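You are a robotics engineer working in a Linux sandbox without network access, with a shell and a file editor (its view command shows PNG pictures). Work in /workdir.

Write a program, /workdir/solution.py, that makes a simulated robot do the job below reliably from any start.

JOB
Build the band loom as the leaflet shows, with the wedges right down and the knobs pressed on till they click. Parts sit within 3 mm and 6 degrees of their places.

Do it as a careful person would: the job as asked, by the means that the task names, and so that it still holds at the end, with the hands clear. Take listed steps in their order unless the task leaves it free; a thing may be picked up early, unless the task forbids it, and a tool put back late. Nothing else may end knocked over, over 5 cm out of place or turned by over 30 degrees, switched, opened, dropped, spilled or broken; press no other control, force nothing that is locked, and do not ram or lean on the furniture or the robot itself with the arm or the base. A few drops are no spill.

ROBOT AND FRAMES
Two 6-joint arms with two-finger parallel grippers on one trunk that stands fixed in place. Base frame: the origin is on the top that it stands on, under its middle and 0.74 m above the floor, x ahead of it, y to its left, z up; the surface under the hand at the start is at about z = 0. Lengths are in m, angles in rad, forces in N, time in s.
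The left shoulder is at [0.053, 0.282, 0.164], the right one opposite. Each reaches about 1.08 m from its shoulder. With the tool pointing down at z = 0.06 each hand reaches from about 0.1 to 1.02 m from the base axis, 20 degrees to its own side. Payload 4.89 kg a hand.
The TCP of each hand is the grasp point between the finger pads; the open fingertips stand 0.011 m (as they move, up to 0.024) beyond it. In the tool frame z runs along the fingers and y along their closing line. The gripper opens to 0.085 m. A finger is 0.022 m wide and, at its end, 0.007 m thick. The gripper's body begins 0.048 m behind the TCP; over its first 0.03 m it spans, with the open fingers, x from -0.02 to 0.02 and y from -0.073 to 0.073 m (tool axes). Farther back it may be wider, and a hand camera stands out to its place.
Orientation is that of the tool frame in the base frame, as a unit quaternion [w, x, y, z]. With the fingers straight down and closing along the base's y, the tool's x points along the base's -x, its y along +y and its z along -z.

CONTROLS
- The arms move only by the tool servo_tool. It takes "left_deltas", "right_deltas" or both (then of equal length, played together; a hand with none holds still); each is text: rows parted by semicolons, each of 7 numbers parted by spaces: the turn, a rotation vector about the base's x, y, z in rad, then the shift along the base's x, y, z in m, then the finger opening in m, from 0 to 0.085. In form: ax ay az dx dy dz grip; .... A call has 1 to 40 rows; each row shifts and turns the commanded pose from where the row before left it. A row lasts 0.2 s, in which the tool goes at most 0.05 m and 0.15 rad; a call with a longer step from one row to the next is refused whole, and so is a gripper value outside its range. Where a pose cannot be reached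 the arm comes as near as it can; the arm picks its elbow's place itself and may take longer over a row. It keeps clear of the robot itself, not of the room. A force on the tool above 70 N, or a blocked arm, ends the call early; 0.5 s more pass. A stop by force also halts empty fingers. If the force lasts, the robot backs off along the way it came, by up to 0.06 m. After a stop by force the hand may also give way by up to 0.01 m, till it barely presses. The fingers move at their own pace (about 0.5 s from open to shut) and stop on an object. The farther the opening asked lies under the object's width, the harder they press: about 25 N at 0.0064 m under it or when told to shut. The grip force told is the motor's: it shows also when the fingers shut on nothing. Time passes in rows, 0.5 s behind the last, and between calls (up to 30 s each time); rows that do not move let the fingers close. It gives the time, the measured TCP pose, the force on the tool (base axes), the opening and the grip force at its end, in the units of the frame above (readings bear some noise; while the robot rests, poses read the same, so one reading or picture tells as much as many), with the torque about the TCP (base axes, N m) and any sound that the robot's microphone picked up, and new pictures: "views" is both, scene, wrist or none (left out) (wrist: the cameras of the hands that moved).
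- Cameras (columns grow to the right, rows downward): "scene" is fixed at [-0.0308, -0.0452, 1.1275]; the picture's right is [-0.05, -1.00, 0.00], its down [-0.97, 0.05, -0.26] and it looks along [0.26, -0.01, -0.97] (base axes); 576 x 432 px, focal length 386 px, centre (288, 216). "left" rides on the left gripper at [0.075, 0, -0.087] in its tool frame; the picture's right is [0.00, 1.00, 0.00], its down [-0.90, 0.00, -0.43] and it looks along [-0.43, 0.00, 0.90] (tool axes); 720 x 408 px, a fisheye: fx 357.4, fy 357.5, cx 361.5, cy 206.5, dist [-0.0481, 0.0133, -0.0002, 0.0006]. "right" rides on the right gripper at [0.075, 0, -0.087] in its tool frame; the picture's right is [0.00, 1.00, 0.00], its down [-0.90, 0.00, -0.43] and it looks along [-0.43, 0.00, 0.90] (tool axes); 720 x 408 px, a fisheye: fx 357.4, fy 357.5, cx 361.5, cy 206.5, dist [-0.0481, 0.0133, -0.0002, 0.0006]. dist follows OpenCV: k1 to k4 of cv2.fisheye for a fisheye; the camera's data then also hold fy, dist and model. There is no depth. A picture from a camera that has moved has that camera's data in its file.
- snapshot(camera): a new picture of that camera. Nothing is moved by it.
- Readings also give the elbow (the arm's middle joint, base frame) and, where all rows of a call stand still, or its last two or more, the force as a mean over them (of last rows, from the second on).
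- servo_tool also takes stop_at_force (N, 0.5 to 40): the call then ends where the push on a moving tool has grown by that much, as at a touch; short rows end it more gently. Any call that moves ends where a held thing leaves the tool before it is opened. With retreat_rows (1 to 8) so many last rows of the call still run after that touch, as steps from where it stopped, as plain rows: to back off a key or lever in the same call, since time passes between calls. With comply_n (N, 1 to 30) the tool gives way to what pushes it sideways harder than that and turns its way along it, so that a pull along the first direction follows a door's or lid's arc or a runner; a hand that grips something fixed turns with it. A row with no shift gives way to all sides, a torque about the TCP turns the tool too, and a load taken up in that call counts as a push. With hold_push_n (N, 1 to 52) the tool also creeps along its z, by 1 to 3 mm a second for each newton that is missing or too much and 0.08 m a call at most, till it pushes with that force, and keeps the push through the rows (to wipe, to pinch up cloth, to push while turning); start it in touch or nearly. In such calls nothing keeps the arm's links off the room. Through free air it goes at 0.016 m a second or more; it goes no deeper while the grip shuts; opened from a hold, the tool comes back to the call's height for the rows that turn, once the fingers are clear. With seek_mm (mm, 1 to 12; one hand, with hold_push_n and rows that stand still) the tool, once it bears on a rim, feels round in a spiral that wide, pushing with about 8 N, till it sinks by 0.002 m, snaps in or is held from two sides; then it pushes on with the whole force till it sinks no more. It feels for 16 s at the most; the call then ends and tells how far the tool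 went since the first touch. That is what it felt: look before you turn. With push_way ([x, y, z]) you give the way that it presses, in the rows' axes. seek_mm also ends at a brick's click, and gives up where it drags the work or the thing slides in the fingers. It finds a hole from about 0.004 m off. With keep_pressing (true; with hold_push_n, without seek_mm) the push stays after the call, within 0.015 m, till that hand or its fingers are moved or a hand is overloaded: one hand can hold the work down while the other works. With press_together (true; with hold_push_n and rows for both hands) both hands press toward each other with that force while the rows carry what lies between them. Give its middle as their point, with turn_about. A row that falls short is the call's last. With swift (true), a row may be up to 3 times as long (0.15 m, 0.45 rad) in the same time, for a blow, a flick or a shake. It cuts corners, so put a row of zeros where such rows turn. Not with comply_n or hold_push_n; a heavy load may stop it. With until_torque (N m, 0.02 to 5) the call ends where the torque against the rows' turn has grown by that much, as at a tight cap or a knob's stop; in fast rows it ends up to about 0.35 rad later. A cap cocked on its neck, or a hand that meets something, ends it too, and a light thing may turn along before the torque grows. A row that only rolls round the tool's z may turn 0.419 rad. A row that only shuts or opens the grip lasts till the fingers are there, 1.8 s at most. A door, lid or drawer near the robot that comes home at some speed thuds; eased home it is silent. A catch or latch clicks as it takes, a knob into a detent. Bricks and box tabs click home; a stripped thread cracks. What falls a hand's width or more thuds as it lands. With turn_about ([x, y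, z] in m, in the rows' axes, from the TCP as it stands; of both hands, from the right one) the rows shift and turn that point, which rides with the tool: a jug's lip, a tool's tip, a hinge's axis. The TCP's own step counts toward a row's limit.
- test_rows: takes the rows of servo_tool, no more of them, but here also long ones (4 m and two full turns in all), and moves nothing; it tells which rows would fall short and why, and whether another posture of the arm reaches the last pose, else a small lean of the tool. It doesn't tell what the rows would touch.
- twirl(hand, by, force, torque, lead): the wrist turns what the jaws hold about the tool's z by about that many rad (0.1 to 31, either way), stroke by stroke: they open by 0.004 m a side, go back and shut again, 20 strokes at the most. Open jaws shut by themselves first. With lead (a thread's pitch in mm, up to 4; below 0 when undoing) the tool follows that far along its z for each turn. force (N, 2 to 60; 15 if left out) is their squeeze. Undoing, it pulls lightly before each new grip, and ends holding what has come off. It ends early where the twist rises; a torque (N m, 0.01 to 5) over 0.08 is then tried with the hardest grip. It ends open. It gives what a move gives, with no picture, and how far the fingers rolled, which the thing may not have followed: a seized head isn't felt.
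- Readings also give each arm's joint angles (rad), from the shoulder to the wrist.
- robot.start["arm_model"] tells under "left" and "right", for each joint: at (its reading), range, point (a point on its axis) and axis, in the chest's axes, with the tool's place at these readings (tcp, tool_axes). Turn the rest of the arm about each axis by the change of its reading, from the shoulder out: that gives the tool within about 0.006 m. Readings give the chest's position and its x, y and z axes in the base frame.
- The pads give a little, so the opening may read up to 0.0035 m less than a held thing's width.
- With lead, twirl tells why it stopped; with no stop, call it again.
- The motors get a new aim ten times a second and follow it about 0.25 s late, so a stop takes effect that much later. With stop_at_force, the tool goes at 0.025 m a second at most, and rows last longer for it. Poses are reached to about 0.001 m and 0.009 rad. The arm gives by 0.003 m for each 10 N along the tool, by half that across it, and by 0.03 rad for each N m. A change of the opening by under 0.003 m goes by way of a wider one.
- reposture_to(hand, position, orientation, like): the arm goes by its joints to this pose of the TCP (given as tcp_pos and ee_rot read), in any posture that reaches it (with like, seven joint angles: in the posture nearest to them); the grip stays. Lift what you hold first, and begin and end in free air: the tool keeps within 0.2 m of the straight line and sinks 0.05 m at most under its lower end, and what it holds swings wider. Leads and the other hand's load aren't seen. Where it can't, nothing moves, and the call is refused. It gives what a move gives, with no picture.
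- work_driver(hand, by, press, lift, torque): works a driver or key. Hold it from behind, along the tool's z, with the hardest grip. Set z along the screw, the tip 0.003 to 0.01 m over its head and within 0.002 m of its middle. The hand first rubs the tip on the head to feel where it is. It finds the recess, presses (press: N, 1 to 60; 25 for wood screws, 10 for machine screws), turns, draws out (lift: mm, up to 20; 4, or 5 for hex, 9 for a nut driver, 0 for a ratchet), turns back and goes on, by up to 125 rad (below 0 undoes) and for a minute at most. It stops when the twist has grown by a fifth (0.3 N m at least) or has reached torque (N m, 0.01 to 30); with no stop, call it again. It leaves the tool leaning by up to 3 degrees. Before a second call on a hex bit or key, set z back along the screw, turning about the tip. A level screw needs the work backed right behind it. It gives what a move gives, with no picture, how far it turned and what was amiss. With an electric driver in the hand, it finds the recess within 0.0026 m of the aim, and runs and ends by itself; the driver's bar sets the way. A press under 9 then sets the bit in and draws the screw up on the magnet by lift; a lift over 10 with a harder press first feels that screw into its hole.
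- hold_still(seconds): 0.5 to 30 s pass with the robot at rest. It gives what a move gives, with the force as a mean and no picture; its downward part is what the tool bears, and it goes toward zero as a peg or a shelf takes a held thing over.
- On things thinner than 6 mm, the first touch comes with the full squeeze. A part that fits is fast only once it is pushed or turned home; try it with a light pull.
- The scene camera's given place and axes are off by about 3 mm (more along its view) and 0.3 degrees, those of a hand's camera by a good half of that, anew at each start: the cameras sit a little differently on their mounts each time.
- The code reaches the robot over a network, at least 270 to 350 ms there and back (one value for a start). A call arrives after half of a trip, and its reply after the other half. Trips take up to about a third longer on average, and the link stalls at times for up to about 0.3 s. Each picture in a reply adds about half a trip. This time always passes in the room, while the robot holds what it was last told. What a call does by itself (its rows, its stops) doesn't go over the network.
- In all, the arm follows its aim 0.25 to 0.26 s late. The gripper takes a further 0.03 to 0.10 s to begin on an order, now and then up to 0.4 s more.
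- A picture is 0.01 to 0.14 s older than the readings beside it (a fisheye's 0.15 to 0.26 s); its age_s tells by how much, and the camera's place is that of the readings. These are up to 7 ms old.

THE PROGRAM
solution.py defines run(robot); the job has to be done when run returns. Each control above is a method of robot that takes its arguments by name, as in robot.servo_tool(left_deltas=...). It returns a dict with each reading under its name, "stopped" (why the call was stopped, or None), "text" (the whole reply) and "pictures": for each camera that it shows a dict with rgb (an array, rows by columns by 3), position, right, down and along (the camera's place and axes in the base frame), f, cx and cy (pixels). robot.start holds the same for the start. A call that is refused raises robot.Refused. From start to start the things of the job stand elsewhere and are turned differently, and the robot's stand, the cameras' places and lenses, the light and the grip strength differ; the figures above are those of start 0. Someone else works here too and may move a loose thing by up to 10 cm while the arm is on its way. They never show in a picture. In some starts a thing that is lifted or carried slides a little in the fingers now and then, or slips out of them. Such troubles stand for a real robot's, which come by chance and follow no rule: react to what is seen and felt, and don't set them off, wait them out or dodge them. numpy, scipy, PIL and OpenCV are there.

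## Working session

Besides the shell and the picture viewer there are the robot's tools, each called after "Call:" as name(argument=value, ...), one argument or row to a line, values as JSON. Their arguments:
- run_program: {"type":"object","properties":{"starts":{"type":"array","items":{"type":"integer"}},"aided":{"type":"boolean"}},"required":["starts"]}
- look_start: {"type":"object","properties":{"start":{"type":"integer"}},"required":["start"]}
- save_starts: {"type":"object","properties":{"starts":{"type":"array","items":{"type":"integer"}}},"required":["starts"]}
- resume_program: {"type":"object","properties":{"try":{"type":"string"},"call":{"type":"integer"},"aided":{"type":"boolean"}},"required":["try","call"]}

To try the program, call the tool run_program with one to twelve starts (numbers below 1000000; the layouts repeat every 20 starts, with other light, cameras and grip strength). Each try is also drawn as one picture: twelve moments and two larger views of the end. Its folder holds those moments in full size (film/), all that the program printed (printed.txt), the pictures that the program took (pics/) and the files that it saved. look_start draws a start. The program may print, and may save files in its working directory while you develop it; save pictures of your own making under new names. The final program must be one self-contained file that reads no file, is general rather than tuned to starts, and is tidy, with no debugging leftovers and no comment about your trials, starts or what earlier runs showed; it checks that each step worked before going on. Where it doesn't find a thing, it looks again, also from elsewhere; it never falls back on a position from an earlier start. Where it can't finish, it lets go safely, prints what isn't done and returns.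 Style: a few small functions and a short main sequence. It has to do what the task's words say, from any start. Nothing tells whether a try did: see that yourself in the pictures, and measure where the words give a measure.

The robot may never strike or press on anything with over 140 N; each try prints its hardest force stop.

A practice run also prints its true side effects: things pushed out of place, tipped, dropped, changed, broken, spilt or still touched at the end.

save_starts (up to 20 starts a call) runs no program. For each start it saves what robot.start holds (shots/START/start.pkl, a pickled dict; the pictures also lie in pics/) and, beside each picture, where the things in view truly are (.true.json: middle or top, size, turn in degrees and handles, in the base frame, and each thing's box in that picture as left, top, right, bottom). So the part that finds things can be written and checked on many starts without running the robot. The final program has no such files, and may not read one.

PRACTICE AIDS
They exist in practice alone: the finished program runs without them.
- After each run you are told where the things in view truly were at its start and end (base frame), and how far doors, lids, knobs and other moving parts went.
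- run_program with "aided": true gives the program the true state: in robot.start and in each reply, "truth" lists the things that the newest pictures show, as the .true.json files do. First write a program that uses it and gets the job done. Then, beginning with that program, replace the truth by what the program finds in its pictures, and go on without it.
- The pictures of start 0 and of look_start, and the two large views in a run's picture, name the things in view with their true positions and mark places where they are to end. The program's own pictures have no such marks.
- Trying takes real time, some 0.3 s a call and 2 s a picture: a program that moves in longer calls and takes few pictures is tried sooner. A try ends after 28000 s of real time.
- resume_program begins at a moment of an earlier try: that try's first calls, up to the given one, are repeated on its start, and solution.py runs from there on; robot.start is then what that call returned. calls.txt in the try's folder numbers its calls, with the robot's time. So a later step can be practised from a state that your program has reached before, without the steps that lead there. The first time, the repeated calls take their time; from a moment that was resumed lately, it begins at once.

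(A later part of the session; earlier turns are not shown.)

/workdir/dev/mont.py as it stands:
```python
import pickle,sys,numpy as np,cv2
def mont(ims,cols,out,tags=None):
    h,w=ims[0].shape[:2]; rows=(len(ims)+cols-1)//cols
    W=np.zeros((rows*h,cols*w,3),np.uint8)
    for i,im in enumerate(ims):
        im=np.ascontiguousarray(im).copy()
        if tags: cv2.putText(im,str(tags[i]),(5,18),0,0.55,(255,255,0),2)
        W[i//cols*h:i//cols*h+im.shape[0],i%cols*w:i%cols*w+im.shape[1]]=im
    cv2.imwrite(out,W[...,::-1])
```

View /workdir/a.png

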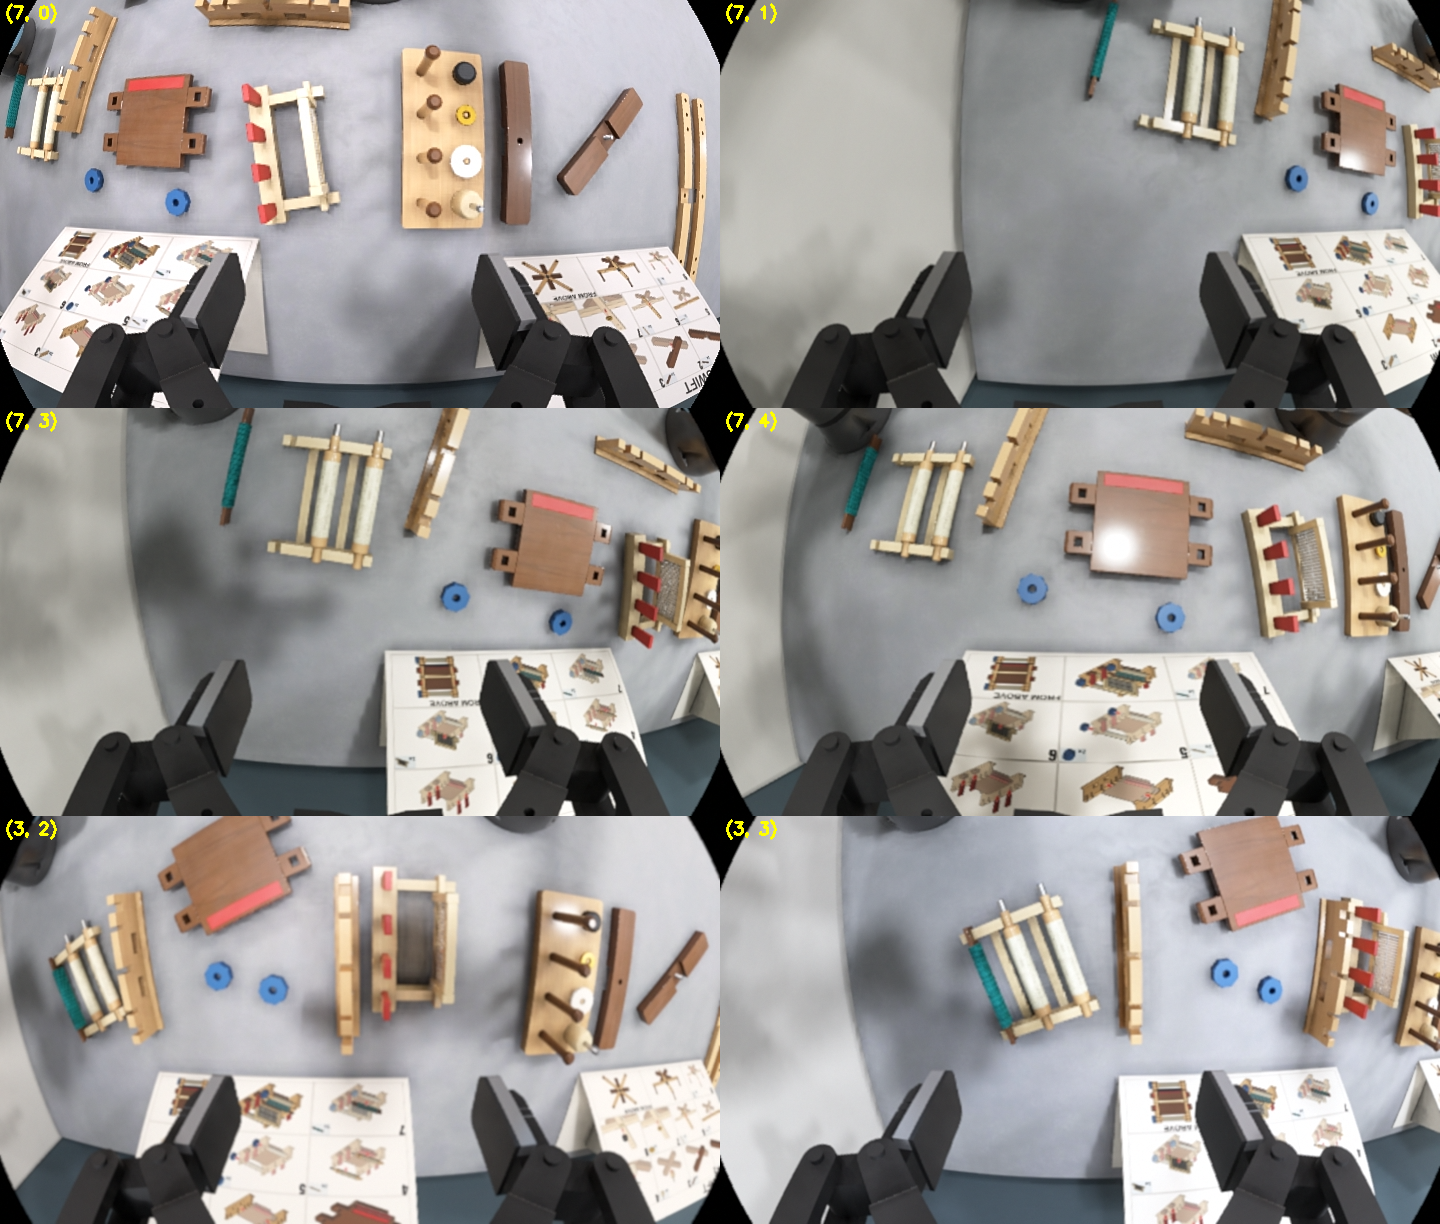

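Call:
run_program(
  starts=[10,11,12,13,14,15,16,17,18,19],
  aided=true,
)

```text
start 10: the program ran to its end; ended at 11 s after 9 calls; force stops 0; side effects: none; picture: runs/014_start10/film.png
truly, at the start (base frame, m): loom base middle [0.278, 0.06, 0.016], turned -171.0 degrees; loom side middle [0.338, 0.192, 0.033], turned -90.0 degrees; loom side middle [0.222, -0.091, 0.033], turned -97.0 degrees; loom wedge middle [0.192, 0.249, 0.045], turned -71.0 degrees; loom wedge middle [0.239, 0.265, 0.045], turned -71.0 degrees; loom wedge middle [0.286, 0.281, 0.045], turned -71.0 degrees; loom wedge middle [0.333, 0.297, 0.045], turned -71.0 degrees; heddle middle [0.24, 0.339, 0.05], turned 19.0 degrees; loom beam middle [0.337, -0.188, 0.02], turned -91.0 degrees; loom beam middle [0.336, -0.243, 0.02], turned -91.0 degrees; stick shuttle middle [0.293, -0.377, 0.014], turned 26.0 degrees; beam knob middle [0.452, 0.131, 0.008], turned 137.0 degrees; beam knob middle [0.436, 0.051, 0.008], turned -122.0 degrees; loom leaflet middle [0.609, 0.044, 0.133], turned -92.0 degrees; yarn peg middle [0.43, 0.48, 0.058], turned -90.0 degrees; yarn peg middle [0.37, 0.48, 0.058], turned -90.0 degrees
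truly, at the end (base frame, m): loom base middle [0.278, 0.06, 0.016], turned -171.0 degrees; loom side middle [0.338, 0.192, 0.033], turned -90.0 degrees; loom side middle [0.222, -0.091, 0.033], turned -97.0 degrees; loom wedge middle [0.192, 0.249, 0.045], turned -71.0 degrees; loom wedge middle [0.239, 0.265, 0.045], turned -71.0 degrees; loom wedge middle [0.286, 0.281, 0.045], turned -71.0 degrees; loom wedge middle [0.333, 0.297, 0.045], turned -71.0 degrees; heddle middle [0.24, 0.339, 0.05], turned 19.0 degrees; loom beam middle [0.337, -0.188, 0.02], turned -91.0 degrees; loom beam middle [0.336, -0.243, 0.02], turned -91.0 degrees; stick shuttle middle [0.293, -0.377, 0.014], turned 26.0 degrees; beam knob middle [0.452, 0.131, 0.008], turned 137.0 degrees; beam knob middle [0.436, 0.051, 0.008], turned -122.0 degrees; yarn peg middle [0.43, 0.48, 0.058], turned -90.0 degrees; yarn peg middle [0.37, 0.48, 0.058], turned -90.0 degrees; loom leaflet middle [0.609, 0.044, 0.133], turned -92.0 degrees

start 11: the program ran to its end; ended at 12 s after 9 calls; force stops 0; side effects: none; picture: runs/014_start11/film.png
truly, at the start (base frame, m): loom base middle [0.24, -0.022, 0.016], turned 158.0 degrees; loom side middle [0.268, 0.142, 0.033], turned -88.0 degrees; loom side middle [0.207, -0.164, 0.033], turned -91.0 degrees; loom wedge middle [0.217, 0.199, 0.045], turned -72.0 degrees; loom wedge middle [0.265, 0.214, 0.045], turned -72.0 degrees; loom wedge middle [0.312, 0.23, 0.045], turned -72.0 degrees; loom wedge middle [0.36, 0.245, 0.045], turned -72.0 degrees; heddle middle [0.267, 0.289, 0.05], turned 18.0 degrees; loom beam middle [0.296, -0.26, 0.02], turned -100.0 degrees; loom beam middle [0.286, -0.314, 0.02], turned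 -100.0 degrees; stick shuttle middle [0.285, -0.368, 0.023], turned -10.0 degrees; beam knob middle [0.408, 0.016, 0.008], turned 84.0 degrees; beam knob middle [0.4, -0.079, 0.008], turned -3.0 degrees; yarn peg middle [0.38, 0.43, 0.058], turned -90.0 degrees; yarn peg middle [0.32, 0.43, 0.058], turned -90.0 degrees; loom leaflet middle [0.553, 0.011, 0.133], turned -88.0 degrees
truly, at the end (base frame, m): loom base middle [0.24, -0.022, 0.016], turned 158.0 degrees; loom side middle [0.268, 0.142, 0.033], turned -88.0 degrees; loom side middle [0.207, -0.164, 0.033], turned -91.0 degrees; loom wedge middle [0.217, 0.199, 0.045], turned -72.0 degrees; loom wedge middle [0.265, 0.214, 0.045], turned -72.0 degrees; loom wedge middle [0.312, 0.23, 0.045], turned -72.0 degrees; loom wedge middle [0.36, 0.245, 0.045], turned -72.0 degrees; heddle middle [0.267, 0.289, 0.05], turned 18.0 degrees; loom beam middle [0.296, -0.26, 0.02], turned -100.0 degrees; loom beam middle [0.286, -0.314, 0.02], turned -100.0 degrees; stick shuttle middle [0.285, -0.368, 0.023], turned -10.0 degrees; beam knob middle [0.408, 0.016, 0.008], turned 84.0 degrees; beam knob middle [0.4, -0.079, 0.008], turned -3.0 degrees; loom leaflet middle [0.553, 0.011, 0.133], turned -88.0 degrees; yarn peg middle [0.38, 0.43, 0.058], turned -90.0 degrees; yarn peg middle [0.32, 0.43, 0.058], turned -90.0 degrees

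start 12: the program ran to its end; ended at 12 s after 9 calls; force stops 0; side effects: none; picture: runs/014_start12/film.png
truly, at the start (base frame, m): loom base middle [0.232, 0.026, 0.016], turned 10.0 degrees; loom side middle [0.22, 0.287, 0.033], turned 25.0 degrees; loom side middle [0.29, -0.104, 0.033], turned -94.0 degrees; loom wedge middle [0.349, 0.303, 0.045], turned -100.0 degrees; loom wedge middle [0.398, 0.294, 0.045], turned -100.0 degrees; loom wedge middle [0.447, 0.285, 0.045], turned -100.0 degrees; loom wedge middle [0.497, 0.276, 0.045], turned -100.0 degrees; heddle middle [0.435, 0.358, 0.05], turned -10.0 degrees; loom beam middle [0.263, -0.179, 0.02], turned -94.0 degrees; loom beam middle [0.259, -0.234, 0.02], turned -94.0 degrees; stick shuttle middle [0.355, -0.36, 0.014], turned -178.0 degrees; beam knob middle [0.456, 0.057, 0.008], turned -60.0 degrees; beam knob middle [0.45, -0.085, 0.008], turned -101.0 degrees; loom leaflet middle [0.612, 0.011, 0.133], turned -90.0 degrees; yarn peg middle [0.43, 0.48, 0.058], turned -90.0 degrees; wedge holder middle [0.429, 0.326, 0.014], turned -100.0 degrees
truly, at the end (base frame, m): loom base middle [0.232, 0.026, 0.016], turned 10.0 degrees; loom side middle [0.22, 0.287, 0.033], turned 25.0 degrees; loom side middle [0.29, -0.104, 0.033], turned -94.0 degrees; loom wedge middle [0.349, 0.303, 0.045], turned -100.0 degrees; loom wedge middle [0.398, 0.294, 0.045], turned -100.0 degrees; loom wedge middle [0.447, 0.285, 0.045], turned -100.0 degrees; loom wedge middle [0.497, 0.276, 0.045], turned -100.0 degrees; heddle middle [0.435, 0.358, 0.05], turned -10.0 degrees; loom beam middle [0.263, -0.179, 0.02], turned -94.0 degrees; loom beam middle [0.259, -0.234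, 0.02], turned -94.0 degrees; stick shuttle middle [0.355, -0.36, 0.014], turned -178.0 degrees; beam knob middle [0.456, 0.057, 0.008], turned -60.0 degrees; beam knob middle [0.45, -0.085, 0.008], turned -101.0 degrees; yarn peg middle [0.43, 0.48, 0.058], turned -90.0 degrees; yarn peg middle [0.37, 0.48, 0.058], turned -90.0 degrees; loom leaflet middle [0.612, 0.011, 0.133], turned -90.0 degrees

start 13: the program ran to its end; ended at 11 s after 9 calls; force stops 0; side effects: none; picture: runs/014_start13/film.png
truly, at the start (base frame, m): loom base middle [0.199, -0.102, 0.016], turned -10.0 degrees; loom side middle [0.137, 0.157, 0.033], turned -179.0 degrees; loom side middle [0.325, -0.225, 0.033], turned -90.0 degrees; loom wedge middle [0.29, 0.192, 0.045], turned -85.0 degrees; loom wedge middle [0.34, 0.196, 0.045], turned -85.0 degrees; loom wedge middle [0.39, 0.201, 0.045], turned -85.0 degrees; loom wedge middle [0.439, 0.206, 0.045], turned -85.0 degrees; heddle middle [0.358, 0.268, 0.05], turned 5.0 degrees; loom beam middle [0.284, -0.288, 0.02], turned -88.0 degrees; loom beam middle [0.286, -0.343, 0.02], turned -88.0 degrees; stick shuttle middle [0.221, -0.494, 0.014], turned 21.0 degrees; beam knob middle [0.44, 0.064, 0.008], turned -6.0 degrees; beam knob middle [0.404, -0.11, 0.008], turned -115.0 degrees; loom leaflet middle [0.598, -0.065, 0.133], turned -87.0 degrees; beam holder middle [0.294, -0.34, 0.013], turned -88.0 degrees; wedge holder middle [0.361, 0.236, 0.014], turned -85.0 degrees
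truly, at the end (base frame, m): loom base middle [0.199, -0.102, 0.016], turned -10.0 degrees; loom side middle [0.137, 0.157, 0.033], turned -179.0 degrees; loom side middle [0.325, -0.225, 0.033], turned -90.0 degrees; loom wedge middle [0.29, 0.192, 0.045], turned -85.0 degrees; loom wedge middle [0.34, 0.196, 0.045], turned -85.0 degrees; loom wedge middle [0.39, 0.201, 0.045], turned -85.0 degrees; loom wedge middle [0.439, 0.206, 0.045], turned -85.0 degrees; heddle middle [0.358, 0.268, 0.05], turned 5.0 degrees; loom beam middle [0.284, -0.288, 0.02], turned -88.0 degrees; loom beam middle [0.286, -0.343, 0.02], turned -88.0 degrees; stick shuttle middle [0.221, -0.494, 0.014], turned 21.0 degrees; beam knob middle [0.44, 0.064, 0.008], turned -6.0 degrees; beam knob middle [0.404, -0.11, 0.008], turned -115.0 degrees; yarn peg middle [0.43, 0.38, 0.058], turned -90.0 degrees; yarn peg middle [0.37, 0.38, 0.058], turned -90.0 degrees; loom leaflet middle [0.598, -0.065, 0.133], turned -87.0 degrees

start 14: the program ran to its end; ended at 12 s after 9 calls; force stops 0; side effects: none; picture: runs/014_start14/film.png
truly, at the start (base frame, m): loom base middle [0.27, -0.357, 0.016], turned -166.0 degrees; loom side middle [0.27, -0.201, 0.033], turned -96.0 degrees; loom side middle [0.419, -0.584, 0.033], turned 8.0 degrees; loom wedge middle [0.152, -0.117, 0.045], turned -88.0 degrees; loom wedge middle [0.201, -0.115, 0.045], turned -88.0 degrees; loom wedge middle [0.251, -0.113, 0.045], turned -88.0 degrees; loom wedge middle [0.301, -0.112, 0.045], turned -88.0 degrees; heddle middle [0.224, -0.045, 0.05], turned 2.0 degrees; loom beam middle [0.206, -0.58, 0.02], turned -87.0 degrees; loom beam middle [0.21, -0.635, 0.02], turned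 -87.0 degrees; stick shuttle middle [0.259, -0.786, 0.014], turned 26.0 degrees; beam knob middle [0.43, -0.336, 0.008], turned -72.0 degrees; beam knob middle [0.444, -0.411, 0.008], turned 50.0 degrees; yarn peg middle [0.37, 0.08, 0.058], turned -90.0 degrees; yarn peg middle [0.43, 0.08, 0.058], turned -90.0 degrees; yarn peg middle [0.31, 0.08, 0.058], turned -90.0 degrees
truly, at the end (base frame, m): loom base middle [0.27, -0.357, 0.016], turned -166.0 degrees; loom side middle [0.27, -0.201, 0.033], turned -96.0 degrees; loom side middle [0.419, -0.584, 0.033], turned 8.0 degrees; loom wedge middle [0.152, -0.117, 0.045], turned -88.0 degrees; loom wedge middle [0.201, -0.115, 0.045], turned -88.0 degrees; loom wedge middle [0.251, -0.113, 0.045], turned -88.0 degrees; loom wedge middle [0.301, -0.112, 0.045], turned -88.0 degrees; heddle middle [0.224, -0.045, 0.05], turned 2.0 degrees; loom beam middle [0.206, -0.58, 0.02], turned -87.0 degrees; loom beam middle [0.21, -0.635, 0.02], turned -87.0 degrees; stick shuttle middle [0.259, -0.786, 0.014], turned 26.0 degrees; beam knob middle [0.43, -0.336, 0.008], turned -72.0 degrees; beam knob middle [0.444, -0.411, 0.008], turned 50.0 degrees; yarn peg middle [0.43, 0.08, 0.058], turned -90.0 degrees; yarn peg middle [0.37, 0.08, 0.058], turned -90.0 degrees; swift leaflet middle [0.609, 0.4, 0.133], turned -90.0 degrees

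start 15: the program ran to its end; ended at 11 s after 9 calls; force stops 0; side effects: none; picture: runs/014_start15/film.png
truly, at the start (base frame, m): loom base middle [0.288, 0.044, 0.016], turned -91.0 degrees; loom side middle [0.132, 0.035, 0.033], turned 162.0 degrees; loom side middle [0.354, -0.119, 0.033], turned -98.0 degrees; loom wedge middle [0.276, 0.215, 0.045], turned -75.0 degrees; loom wedge middle [0.324, 0.228, 0.045], turned -75.0 degrees; loom wedge middle [0.373, 0.242, 0.045], turned -75.0 degrees; loom wedge middle [0.421, 0.255, 0.045], turned -75.0 degrees; heddle middle [0.33, 0.303, 0.05], turned 15.0 degrees; loom beam middle [0.323, -0.203, 0.02], turned -83.0 degrees; loom beam middle [0.329, -0.257, 0.02], turned -83.0 degrees; stick shuttle middle [0.28, -0.387, 0.014], turned 3.0 degrees; beam knob middle [0.426, 0.102, 0.008], turned 58.0 degrees; beam knob middle [0.422, -0.032, 0.008], turned 163.0 degrees; loom leaflet middle [0.604, 0.101, 0.133], turned -93.0 degrees; yarn peg middle [0.43, 0.48, 0.058], turned -90.0 degrees; beam holder middle [0.338, -0.253, 0.013], turned -83.0 degrees
truly, at the end (base frame, m): loom base middle [0.288, 0.044, 0.016], turned -91.0 degrees; loom side middle [0.132, 0.035, 0.033], turned 162.0 degrees; loom side middle [0.354, -0.119, 0.033], turned -98.0 degrees; loom wedge middle [0.276, 0.215, 0.045], turned -75.0 degrees; loom wedge middle [0.324, 0.228, 0.045], turned -75.0 degrees; loom wedge middle [0.373, 0.242, 0.045], turned -75.0 degrees; loom wedge middle [0.421, 0.255, 0.045], turned -75.0 degrees; heddle middle [0.33, 0.303, 0.05], turned 15.0 degrees; loom beam middle [0.323, -0.203, 0.02], turned -83.0 degrees; loom beam middle [0.329, -0.257, 0.02],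 turned -83.0 degrees; stick shuttle middle [0.28, -0.387, 0.014], turned 3.0 degrees; beam knob middle [0.426, 0.102, 0.008], turned 58.0 degrees; beam knob middle [0.422, -0.032, 0.008], turned 163.0 degrees; yarn peg middle [0.43, 0.48, 0.058], turned -90.0 degrees; yarn peg middle [0.37, 0.48, 0.058], turned -90.0 degrees; yarn peg middle [0.31, 0.48, 0.058], turned -90.0 degrees

start 16: the program ran to its end; ended at 11 s after 9 calls; force stops 0; side effects: none; picture: runs/014_start16/film.png
truly, at the start (base frame, m): loom base middle [0.264, -0.014, 0.016], turned 176.0 degrees; loom side middle [0.287, 0.119, 0.033], turned -100.0 degrees; loom side middle [0.293, -0.182, 0.033], turned -101.0 degrees; loom wedge middle [0.298, 0.246, 0.045], turned -108.0 degrees; loom wedge middle [0.346, 0.23, 0.045], turned -108.0 degrees; loom wedge middle [0.393, 0.215, 0.045], turned -108.0 degrees; loom wedge middle [0.441, 0.2, 0.045], turned -108.0 degrees; heddle middle [0.391, 0.289, 0.05], turned -18.0 degrees; loom beam middle [0.243, -0.271, 0.02], turned -90.0 degrees; loom beam middle [0.244, -0.326, 0.02], turned -90.0 degrees; stick shuttle middle [0.253, -0.379, 0.023], turned 0.0 degrees; beam knob middle [0.411, 0.004, 0.008], turned 172.0 degrees; beam knob middle [0.425, -0.073, 0.008], turned 102.0 degrees; loom leaflet middle [0.565, -0.06, 0.133], turned -90.0 degrees; wedge holder middle [0.381, 0.258, 0.014], turned -108.0 degrees; yarn peg middle [0.38, 0.43, 0.058], turned -90.0 degrees
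truly, at the end (base frame, m): loom base middle [0.264, -0.014, 0.016], turned 176.0 degrees; loom side middle [0.287, 0.119, 0.033], turned -100.0 degrees; loom side middle [0.293, -0.182, 0.033], turned -101.0 degrees; loom wedge middle [0.298, 0.246, 0.045], turned -108.0 degrees; loom wedge middle [0.346, 0.23, 0.045], turned -108.0 degrees; loom wedge middle [0.393, 0.215, 0.045], turned -108.0 degrees; loom wedge middle [0.441, 0.2, 0.045], turned -108.0 degrees; heddle middle [0.391, 0.289, 0.05], turned -18.0 degrees; loom beam middle [0.243, -0.271, 0.02], turned -90.0 degrees; loom beam middle [0.244, -0.326, 0.02], turned -90.0 degrees; stick shuttle middle [0.253, -0.379, 0.023], turned 0.0 degrees; beam knob middle [0.411, 0.004, 0.008], turned 172.0 degrees; beam knob middle [0.425, -0.073, 0.008], turned 102.0 degrees; yarn peg middle [0.38, 0.43, 0.058], turned -90.0 degrees; loom leaflet middle [0.565, -0.06, 0.133], turned -90.0 degrees; yarn peg middle [0.32, 0.43, 0.058], turned -90.0 degrees

start 17: the program ran to its end; ended at 12 s after 9 calls; force stops 0; side effects: none; picture: runs/014_start17/film.png
truly, at the start (base frame, m): loom base middle [0.291, 0.102, 0.016], turned -90.0 degrees; loom side middle [0.173, 0.182, 0.033], turned 4.0 degrees; loom side middle [0.248, -0.06, 0.033], turned 84.0 degrees; loom wedge middle [0.293, 0.363, 0.045], turned -109.0 degrees; loom wedge middle [0.34, 0.347, 0.045], turned -109.0 degrees; loom wedge middle [0.388, 0.331, 0.045], turned -109.0 degrees; loom wedge middle [0.435, 0.315, 0.045], turned -109.0 degrees; heddle middle [0.386, 0.405, 0.05], turned -19.0 degrees; loom beam middle [0.208, -0.157, 0.02], turned -85.0 degrees; loom beam middle [0.212, -0.212, 0.02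], turned -85.0 degrees; stick shuttle middle [0.343, -0.377, 0.014], turned -26.0 degrees; beam knob middle [0.423, 0.17, 0.008], turned -152.0 degrees; beam knob middle [0.404, -0.009, 0.008], turned -115.0 degrees; loom leaflet middle [0.597, 0.022, 0.133], turned -93.0 degrees; yarn peg middle [0.43, 0.53, 0.058], turned -90.0 degrees; yarn peg middle [0.37, 0.53, 0.058], turned -90.0 degrees
truly, at the end (base frame, m): loom base middle [0.291, 0.102, 0.016], turned -90.0 degrees; loom side middle [0.173, 0.182, 0.033], turned 4.0 degrees; loom side middle [0.248, -0.06, 0.033], turned 84.0 degrees; loom wedge middle [0.293, 0.363, 0.045], turned -109.0 degrees; loom wedge middle [0.34, 0.347, 0.045], turned -109.0 degrees; loom wedge middle [0.388, 0.331, 0.045], turned -109.0 degrees; loom wedge middle [0.435, 0.315, 0.045], turned -109.0 degrees; heddle middle [0.386, 0.405, 0.05], turned -19.0 degrees; loom beam middle [0.208, -0.157, 0.02], turned -85.0 degrees; loom beam middle [0.212, -0.212, 0.02], turned -85.0 degrees; stick shuttle middle [0.343, -0.377, 0.014], turned -26.0 degrees; beam knob middle [0.423, 0.17, 0.008], turned -152.0 degrees; beam knob middle [0.404, -0.009, 0.008], turned -115.0 degrees; loom leaflet middle [0.597, 0.022, 0.133], turned -93.0 degrees; yarn peg middle [0.43, 0.53, 0.058], turned -90.0 degrees; yarn peg middle [0.37, 0.53, 0.058], turned -90.0 degrees

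start 18: the program ran to its end; ended at 13 s after 9 calls; force stops 0; side effects: none; picture: runs/014_start18/film.png
truly, at the start (base frame, m): loom base middle [0.21, 0.129, 0.016], turned 179.0 degrees; loom side middle [0.277, 0.253, 0.033], turned -89.0 degrees; loom side middle [0.2, -0.008, 0.033], turned 93.0 degrees; loom wedge middle [0.253, 0.315, 0.045], turned -63.0 degrees; loom wedge middle [0.298, 0.337, 0.045], turned -63.0 degrees; loom wedge middle [0.343, 0.359, 0.045], turned -63.0 degrees; loom wedge middle [0.388, 0.382, 0.045], turned -63.0 degrees; heddle middle [0.289, 0.411, 0.05], turned 27.0 degrees; loom beam middle [0.241, -0.122, 0.02], turned -87.0 degrees; loom beam middle [0.243, -0.177, 0.02], turned -87.0 degrees; stick shuttle middle [0.313, -0.349, 0.014], turned 158.0 degrees; beam knob middle [0.452, 0.13, 0.008], turned -56.0 degrees; beam knob middle [0.437, -0.007, 0.008], turned 168.0 degrees; yarn peg middle [0.43, 0.53, 0.058], turned -90.0 degrees; axle post middle [0.43, 0.59, 0.059], turned -90.0 degrees; yarn peg middle [0.37, 0.53, 0.058], turned -90.0 degrees
truly, at the end (base frame, m): loom base middle [0.21, 0.129, 0.016], turned 179.0 degrees; loom side middle [0.277, 0.253, 0.033], turned -89.0 degrees; loom side middle [0.2, -0.008, 0.033], turned 93.0 degrees; loom wedge middle [0.253, 0.315, 0.045], turned -63.0 degrees; loom wedge middle [0.298, 0.337, 0.045], turned -63.0 degrees; loom wedge middle [0.343, 0.359, 0.045], turned -63.0 degrees; loom wedge middle [0.388, 0.382, 0.045], turned -63.0 degrees; heddle middle [0.289, 0.411, 0.05], turned 27.0 degrees; loom beam middle [0.241, -0.122, 0.02], turned -87.0 degrees; loom beam middle [0.243, -0.177, 0.02], turned -87.0 degrees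; stick shuttle middle [0.313, -0.349, 0.014], turned 158.0 degrees; beam knob middle [0.452, 0.13, 0.008], turned -56.0 degrees; beam knob middle [0.437, -0.007, 0.008], turned 168.0 degrees; yarn peg middle [0.43, 0.53, 0.058], turned -90.0 degrees; yarn peg middle [0.37, 0.53, 0.058], turned -90.0 degrees; yarn peg middle [0.31, 0.53, 0.058], turned -90.0 degrees

start 19: the program ran to its end; ended at 11 s after 9 calls; force stops 0; side effects: none; picture: runs/014_start19/film.png
truly, at the start (base frame, m): loom base middle [0.26, -0.076, 0.016], turned 67.0 degrees; loom side middle [0.332, 0.109, 0.033], turned 94.0 degrees; loom side middle [0.452, -0.287, 0.033], turned 178.0 degrees; loom wedge middle [0.157, 0.227, 0.045], turned -106.0 degrees; loom wedge middle [0.205, 0.214, 0.045], turned -106.0 degrees; loom wedge middle [0.253, 0.2, 0.045], turned -106.0 degrees; loom wedge middle [0.302, 0.187, 0.045], turned -106.0 degrees; heddle middle [0.248, 0.274, 0.05], turned -16.0 degrees; loom beam middle [0.319, -0.251, 0.02], turned -104.0 degrees; loom beam middle [0.306, -0.304, 0.02], turned -104.0 degrees; stick shuttle middle [0.303, -0.488, 0.014], turned 51.0 degrees; beam knob middle [0.407, 0.043, 0.008], turned -176.0 degrees; beam knob middle [0.413, -0.063, 0.008], turned -91.0 degrees; yarn peg middle [0.43, 0.38, 0.058], turned -90.0 degrees; yarn peg middle [0.37, 0.38, 0.058], turned -90.0 degrees; loom leaflet middle [0.599, -0.093, 0.133], turned -90.0 degrees
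truly, at the end (base frame, m): loom base middle [0.26, -0.076, 0.016], turned 67.0 degrees; loom side middle [0.332, 0.109, 0.033], turned 94.0 degrees; loom side middle [0.452, -0.287, 0.033], turned 178.0 degrees; loom wedge middle [0.157, 0.227, 0.045], turned -106.0 degrees; loom wedge middle [0.205, 0.214, 0.045], turned -106.0 degrees; loom wedge middle [0.253, 0.2, 0.045], turned -106.0 degrees; loom wedge middle [0.302, 0.187, 0.045], turned -106.0 degrees; heddle middle [0.248, 0.274, 0.05], turned -16.0 degrees; loom beam middle [0.319, -0.251, 0.02], turned -104.0 degrees; loom beam middle [0.306, -0.304, 0.02], turned -104.0 degrees; stick shuttle middle [0.303, -0.488, 0.014], turned 51.0 degrees; beam knob middle [0.407, 0.043, 0.008], turned -176.0 degrees; beam knob middle [0.413, -0.063, 0.008], turned -91.0 degrees; yarn peg middle [0.43, 0.38, 0.058], turned -90.0 degrees; yarn peg middle [0.37, 0.38, 0.058], turned -90.0 degrees; yarn peg middle [0.31, 0.38, 0.058], turned -90.0 degrees
```

```bash
cd /workdir; ls; ls dev runs; cat dev/lib1.py; cat dev/geo.py
```

```text
a.png
b.png
b0.png
b1.png
b2.png
dev
layouts.py
m0.png
m1.png
pics
runs
shots
solution.py
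start0
dev:
__pycache__
geo.py
lib0.py
lib1.py
mont.py
shots.py

runs:
002_start15
003_start0
004_start0
005_start0
006_start0
007_start0
008_start0
009_start0
010_start0
011_start0
012_start0
013_start0
013_start1
013_start2
013_start3
013_start4
013_start5
013_start6
013_start7
013_start8
013_start9
014_start10
014_start11
014_start12
014_start13
014_start14
014_start15
014_start16
014_start17
014_start18
014_start19
import numpy as np, pickle
from scipy.spatial.transform import Rotation as Rot
LOG=open('log.txt','w')
def log(*a): print(*a,file=LOG,flush=True)
def pose(x=0,y=0,z=0,yaw=0,pitch=0,roll=0):
    T=np.eye(4); T[:3,:3]=Rot.from_euler('ZYX',[yaw,pitch,roll],degrees=True).as_matrix(); T[:3,3]=[x,y,z]; return T
FL=pose(pitch=180)
def tool(x,y,z,yaw=0,lean=0,tip=0.024):
    "fingertips at xyz"
    return pose(x,y,z,yaw,-lean)@FL@pose(z=-tip)
inv=np.linalg.inv
def up(T,dz): return pose(z=dz)@T
SHOTS=[]
class Arm:
    def __init__(s,robot,name):
        s.r=robot; s.n=name; s.take(robot.start); s.grip=min(0.085,s.width)
    def take(s,d):
        s.d=d; q=d[s.n+'_ee_rot']; s.T=np.eye(4); s.T[:3,:3]=Rot.from_quat([*q[1:],q[0]]).as_matrix(); s.T[:3,3]=d[s.n+'_tcp_pos']
        s.f=np.array(d[s.n+'_ft_force']); s.width=d[s.n+'_width']; s.tq=np.array(d[s.n+'_ft_torque'])
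    def rows(s,rows,**k):
        txt='; '.join(' '.join('%.6f'%v for v in r) for r in rows)
        d=s.r.servo_tool(**{s.n+'_deltas':txt},**k); s.take(d); return d
    def err(s,T): return np.r_[Rot.from_matrix(T[:3,:3]@s.T[:3,:3].T).as_rotvec(),T[:3,3]-s.T[:3,3]]
    def go(s,T,grip=None,step=0.045,fine=0,**k):
        if grip is not None: s.grip=grip
        e=s.err(T)
        n=int(max(1,np.ceil(np.linalg.norm(e[3:])/step),np.ceil(np.linalg.norm(e[:3])/0.14)))
        rows=[[*(e/n),s.grip]]*n
        while len(rows)>40:
            s.rows(rows[:40],**k); rows=rows[40:]
        d=s.rows(rows,**k)
        h=[]
        for i in range(fine):
            e=s.err(T); h.append('%.1f/%.0f'%(np.linalg.norm(e[3:])*1e3,np.linalg.norm(e[:3])*1e3))
            if np.linalg.norm(e[3:])<0.0003 and np.linalg.norm(e[:3])<0.006: break
            s.rows([[*(e*0.8),s.grip]])
        e=s.err(T)
        if fine or np.linalg.norm(e[3:])>0.003 or d['stopped']: log('   go',s.n,h,np.round(e*1000,1),d['stopped'])
        return d
    def via(s,T,h=0.2,**k):
        A=s.T.copy(); B=T.copy(); A[2,3]=max(A[2,3],h); B[2,3]=max(B[2,3],h)
        if A[2,3]>s.T[2,3]: s.go(A)
        g=k.pop('grip',None); s.go(B,grip=g); s.go(T,**k)
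    def hand(s,g): s.grip=g; s.rows([[0]*6+[g]])
    def shift(s,v,n,**k): return s.rows([[0,0,0,*(np.array(v)/n),s.grip]]*n,**k)
    def show(s,tag,F=np.eye(4)):
        tip=inv(F)@s.T@[0,0,0.024,1]
        extra=[l for l in s.d['text'].split('\n') if not any(l.startswith(p) for p in ('t:','left_','right_','chest','left joints','right joints'))]
        log(tag,'tip',np.round(tip[:3]*1000,1),'f',np.round(F[:3,:3].T@s.f,1),'tq',np.round(F[:3,:3].T@s.tq,2),'w',s.width,[e[:70] for e in extra])
    def snap(s,tag):
        d=s.r.snapshot(camera=s.n)
        SHOTS.append(dict(pic=d['pictures'][s.n],T=s.T,tag=tag,hand=s.n,truth=d.get('truth'),width=s.width))
        pickle.dump(SHOTS,open('shots.pkl','wb')); return d.get('truth')
def tell(tr,F,*names):
    for t in tr:
        if any(n in t['name'] for n in names):
            p=(inv(F)@[*t['centre'],1])[:3]*1000
            if np.abs(p[:2]).max()<135: log('     ',t['name'],np.round(p,1),t['yaw'],t['tilt'])
import numpy as np,cv2,pickle
from mont import mont
def proj(pic,P):
    d=np.asarray(P,float)-pic['position']
    x,y,z=d@pic['right'],d@pic['down'],d@pic['along']
    if 'dist' in pic:
        r=np.hypot(x,y)+1e-12; t=np.arctan2(r,z); k=pic['dist']; t2=t*t
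        s=t*(1+t2*(k[0]+t2*(k[1]+t2*(k[2]+t2*k[3]))))/r
        return np.stack([pic['cx']+pic['f']*x*s,pic['cy']+pic['fy']*y*s],-1)
    return np.stack([pic['cx']+pic['f']*x/z,pic['cy']+pic['f']*y/z],-1)
def frame(x,y,yaw,z=0):
    c,s=np.cos(np.radians(yaw)),np.sin(np.radians(yaw))
    T=np.eye(4); T[:3,:3]=[[c,-s,0],[s,c,0],[0,0,1]]; T[:3,3]=[x,y,z]; return T
def rect(pic,T,ax,level,ur,vr,ppm=6,grid=10):
    "ax like 'xy': plane in the part frame; units mm"
    iu,iv='xyz'.index(ax[0]),'xyz'.index(ax[1]); iw=3-iu-iv
    u=np.arange(ur[0],ur[1],1/ppm); v=np.arange(vr[1],vr[0],-1/ppm)
    U,V=np.meshgrid(u,v); P=np.zeros(U.shape+(3,)); P[...,iu]=U; P[...,iv]=V; P[...,iw]=level
    px=proj(pic,P/1000@T[:3,:3].T+T[:3,3]).astype(np.float32)
    im=cv2.remap(pic['rgb'],px[...,0],px[...,1],cv2.INTER_CUBIC)
    if grid:
        o=im.copy()
        for g in range(int(np.ceil(ur[0]/grid))*grid,int(ur[1])+1,grid):
            c=int(round((g-ur[0])*ppm)); cv2.line(o,(c,0),(c,im.shape[0]),(0,255,0),1)
        for g in range(int(np.ceil(vr[0]/grid))*grid,int(vr[1])+1,grid):
            c=int(round((vr[1]-g)*ppm)); cv2.line(o,(0,c),(im.shape[1],c),(0,255,0),1)
        im=cv2.addWeighted(im,0.7,o,0.3,0)
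        for g in range(int(np.ceil(ur[0]/grid))*grid,int(ur[1])+1,grid):
            cv2.putText(im,str(g),(int((g-ur[0])*ppm)-8,12),0,0.4,(0,0,255),1)
        for g in range(int(np.ceil(vr[0]/grid))*grid,int(vr[1])+1,grid):
            cv2.putText(im,str(g),(0,int((vr[1]-g)*ppm)+4),0,0.4,(0,0,255),1)
    return im
def stack(ims,out):
    w=max(i.shape[1] for i in ims)
    W=np.vstack([np.pad(i,((0,4),(0,w-i.shape[1]),(0,0))) for i in ims]); cv2.imwrite(out,W[...,::-1])
```

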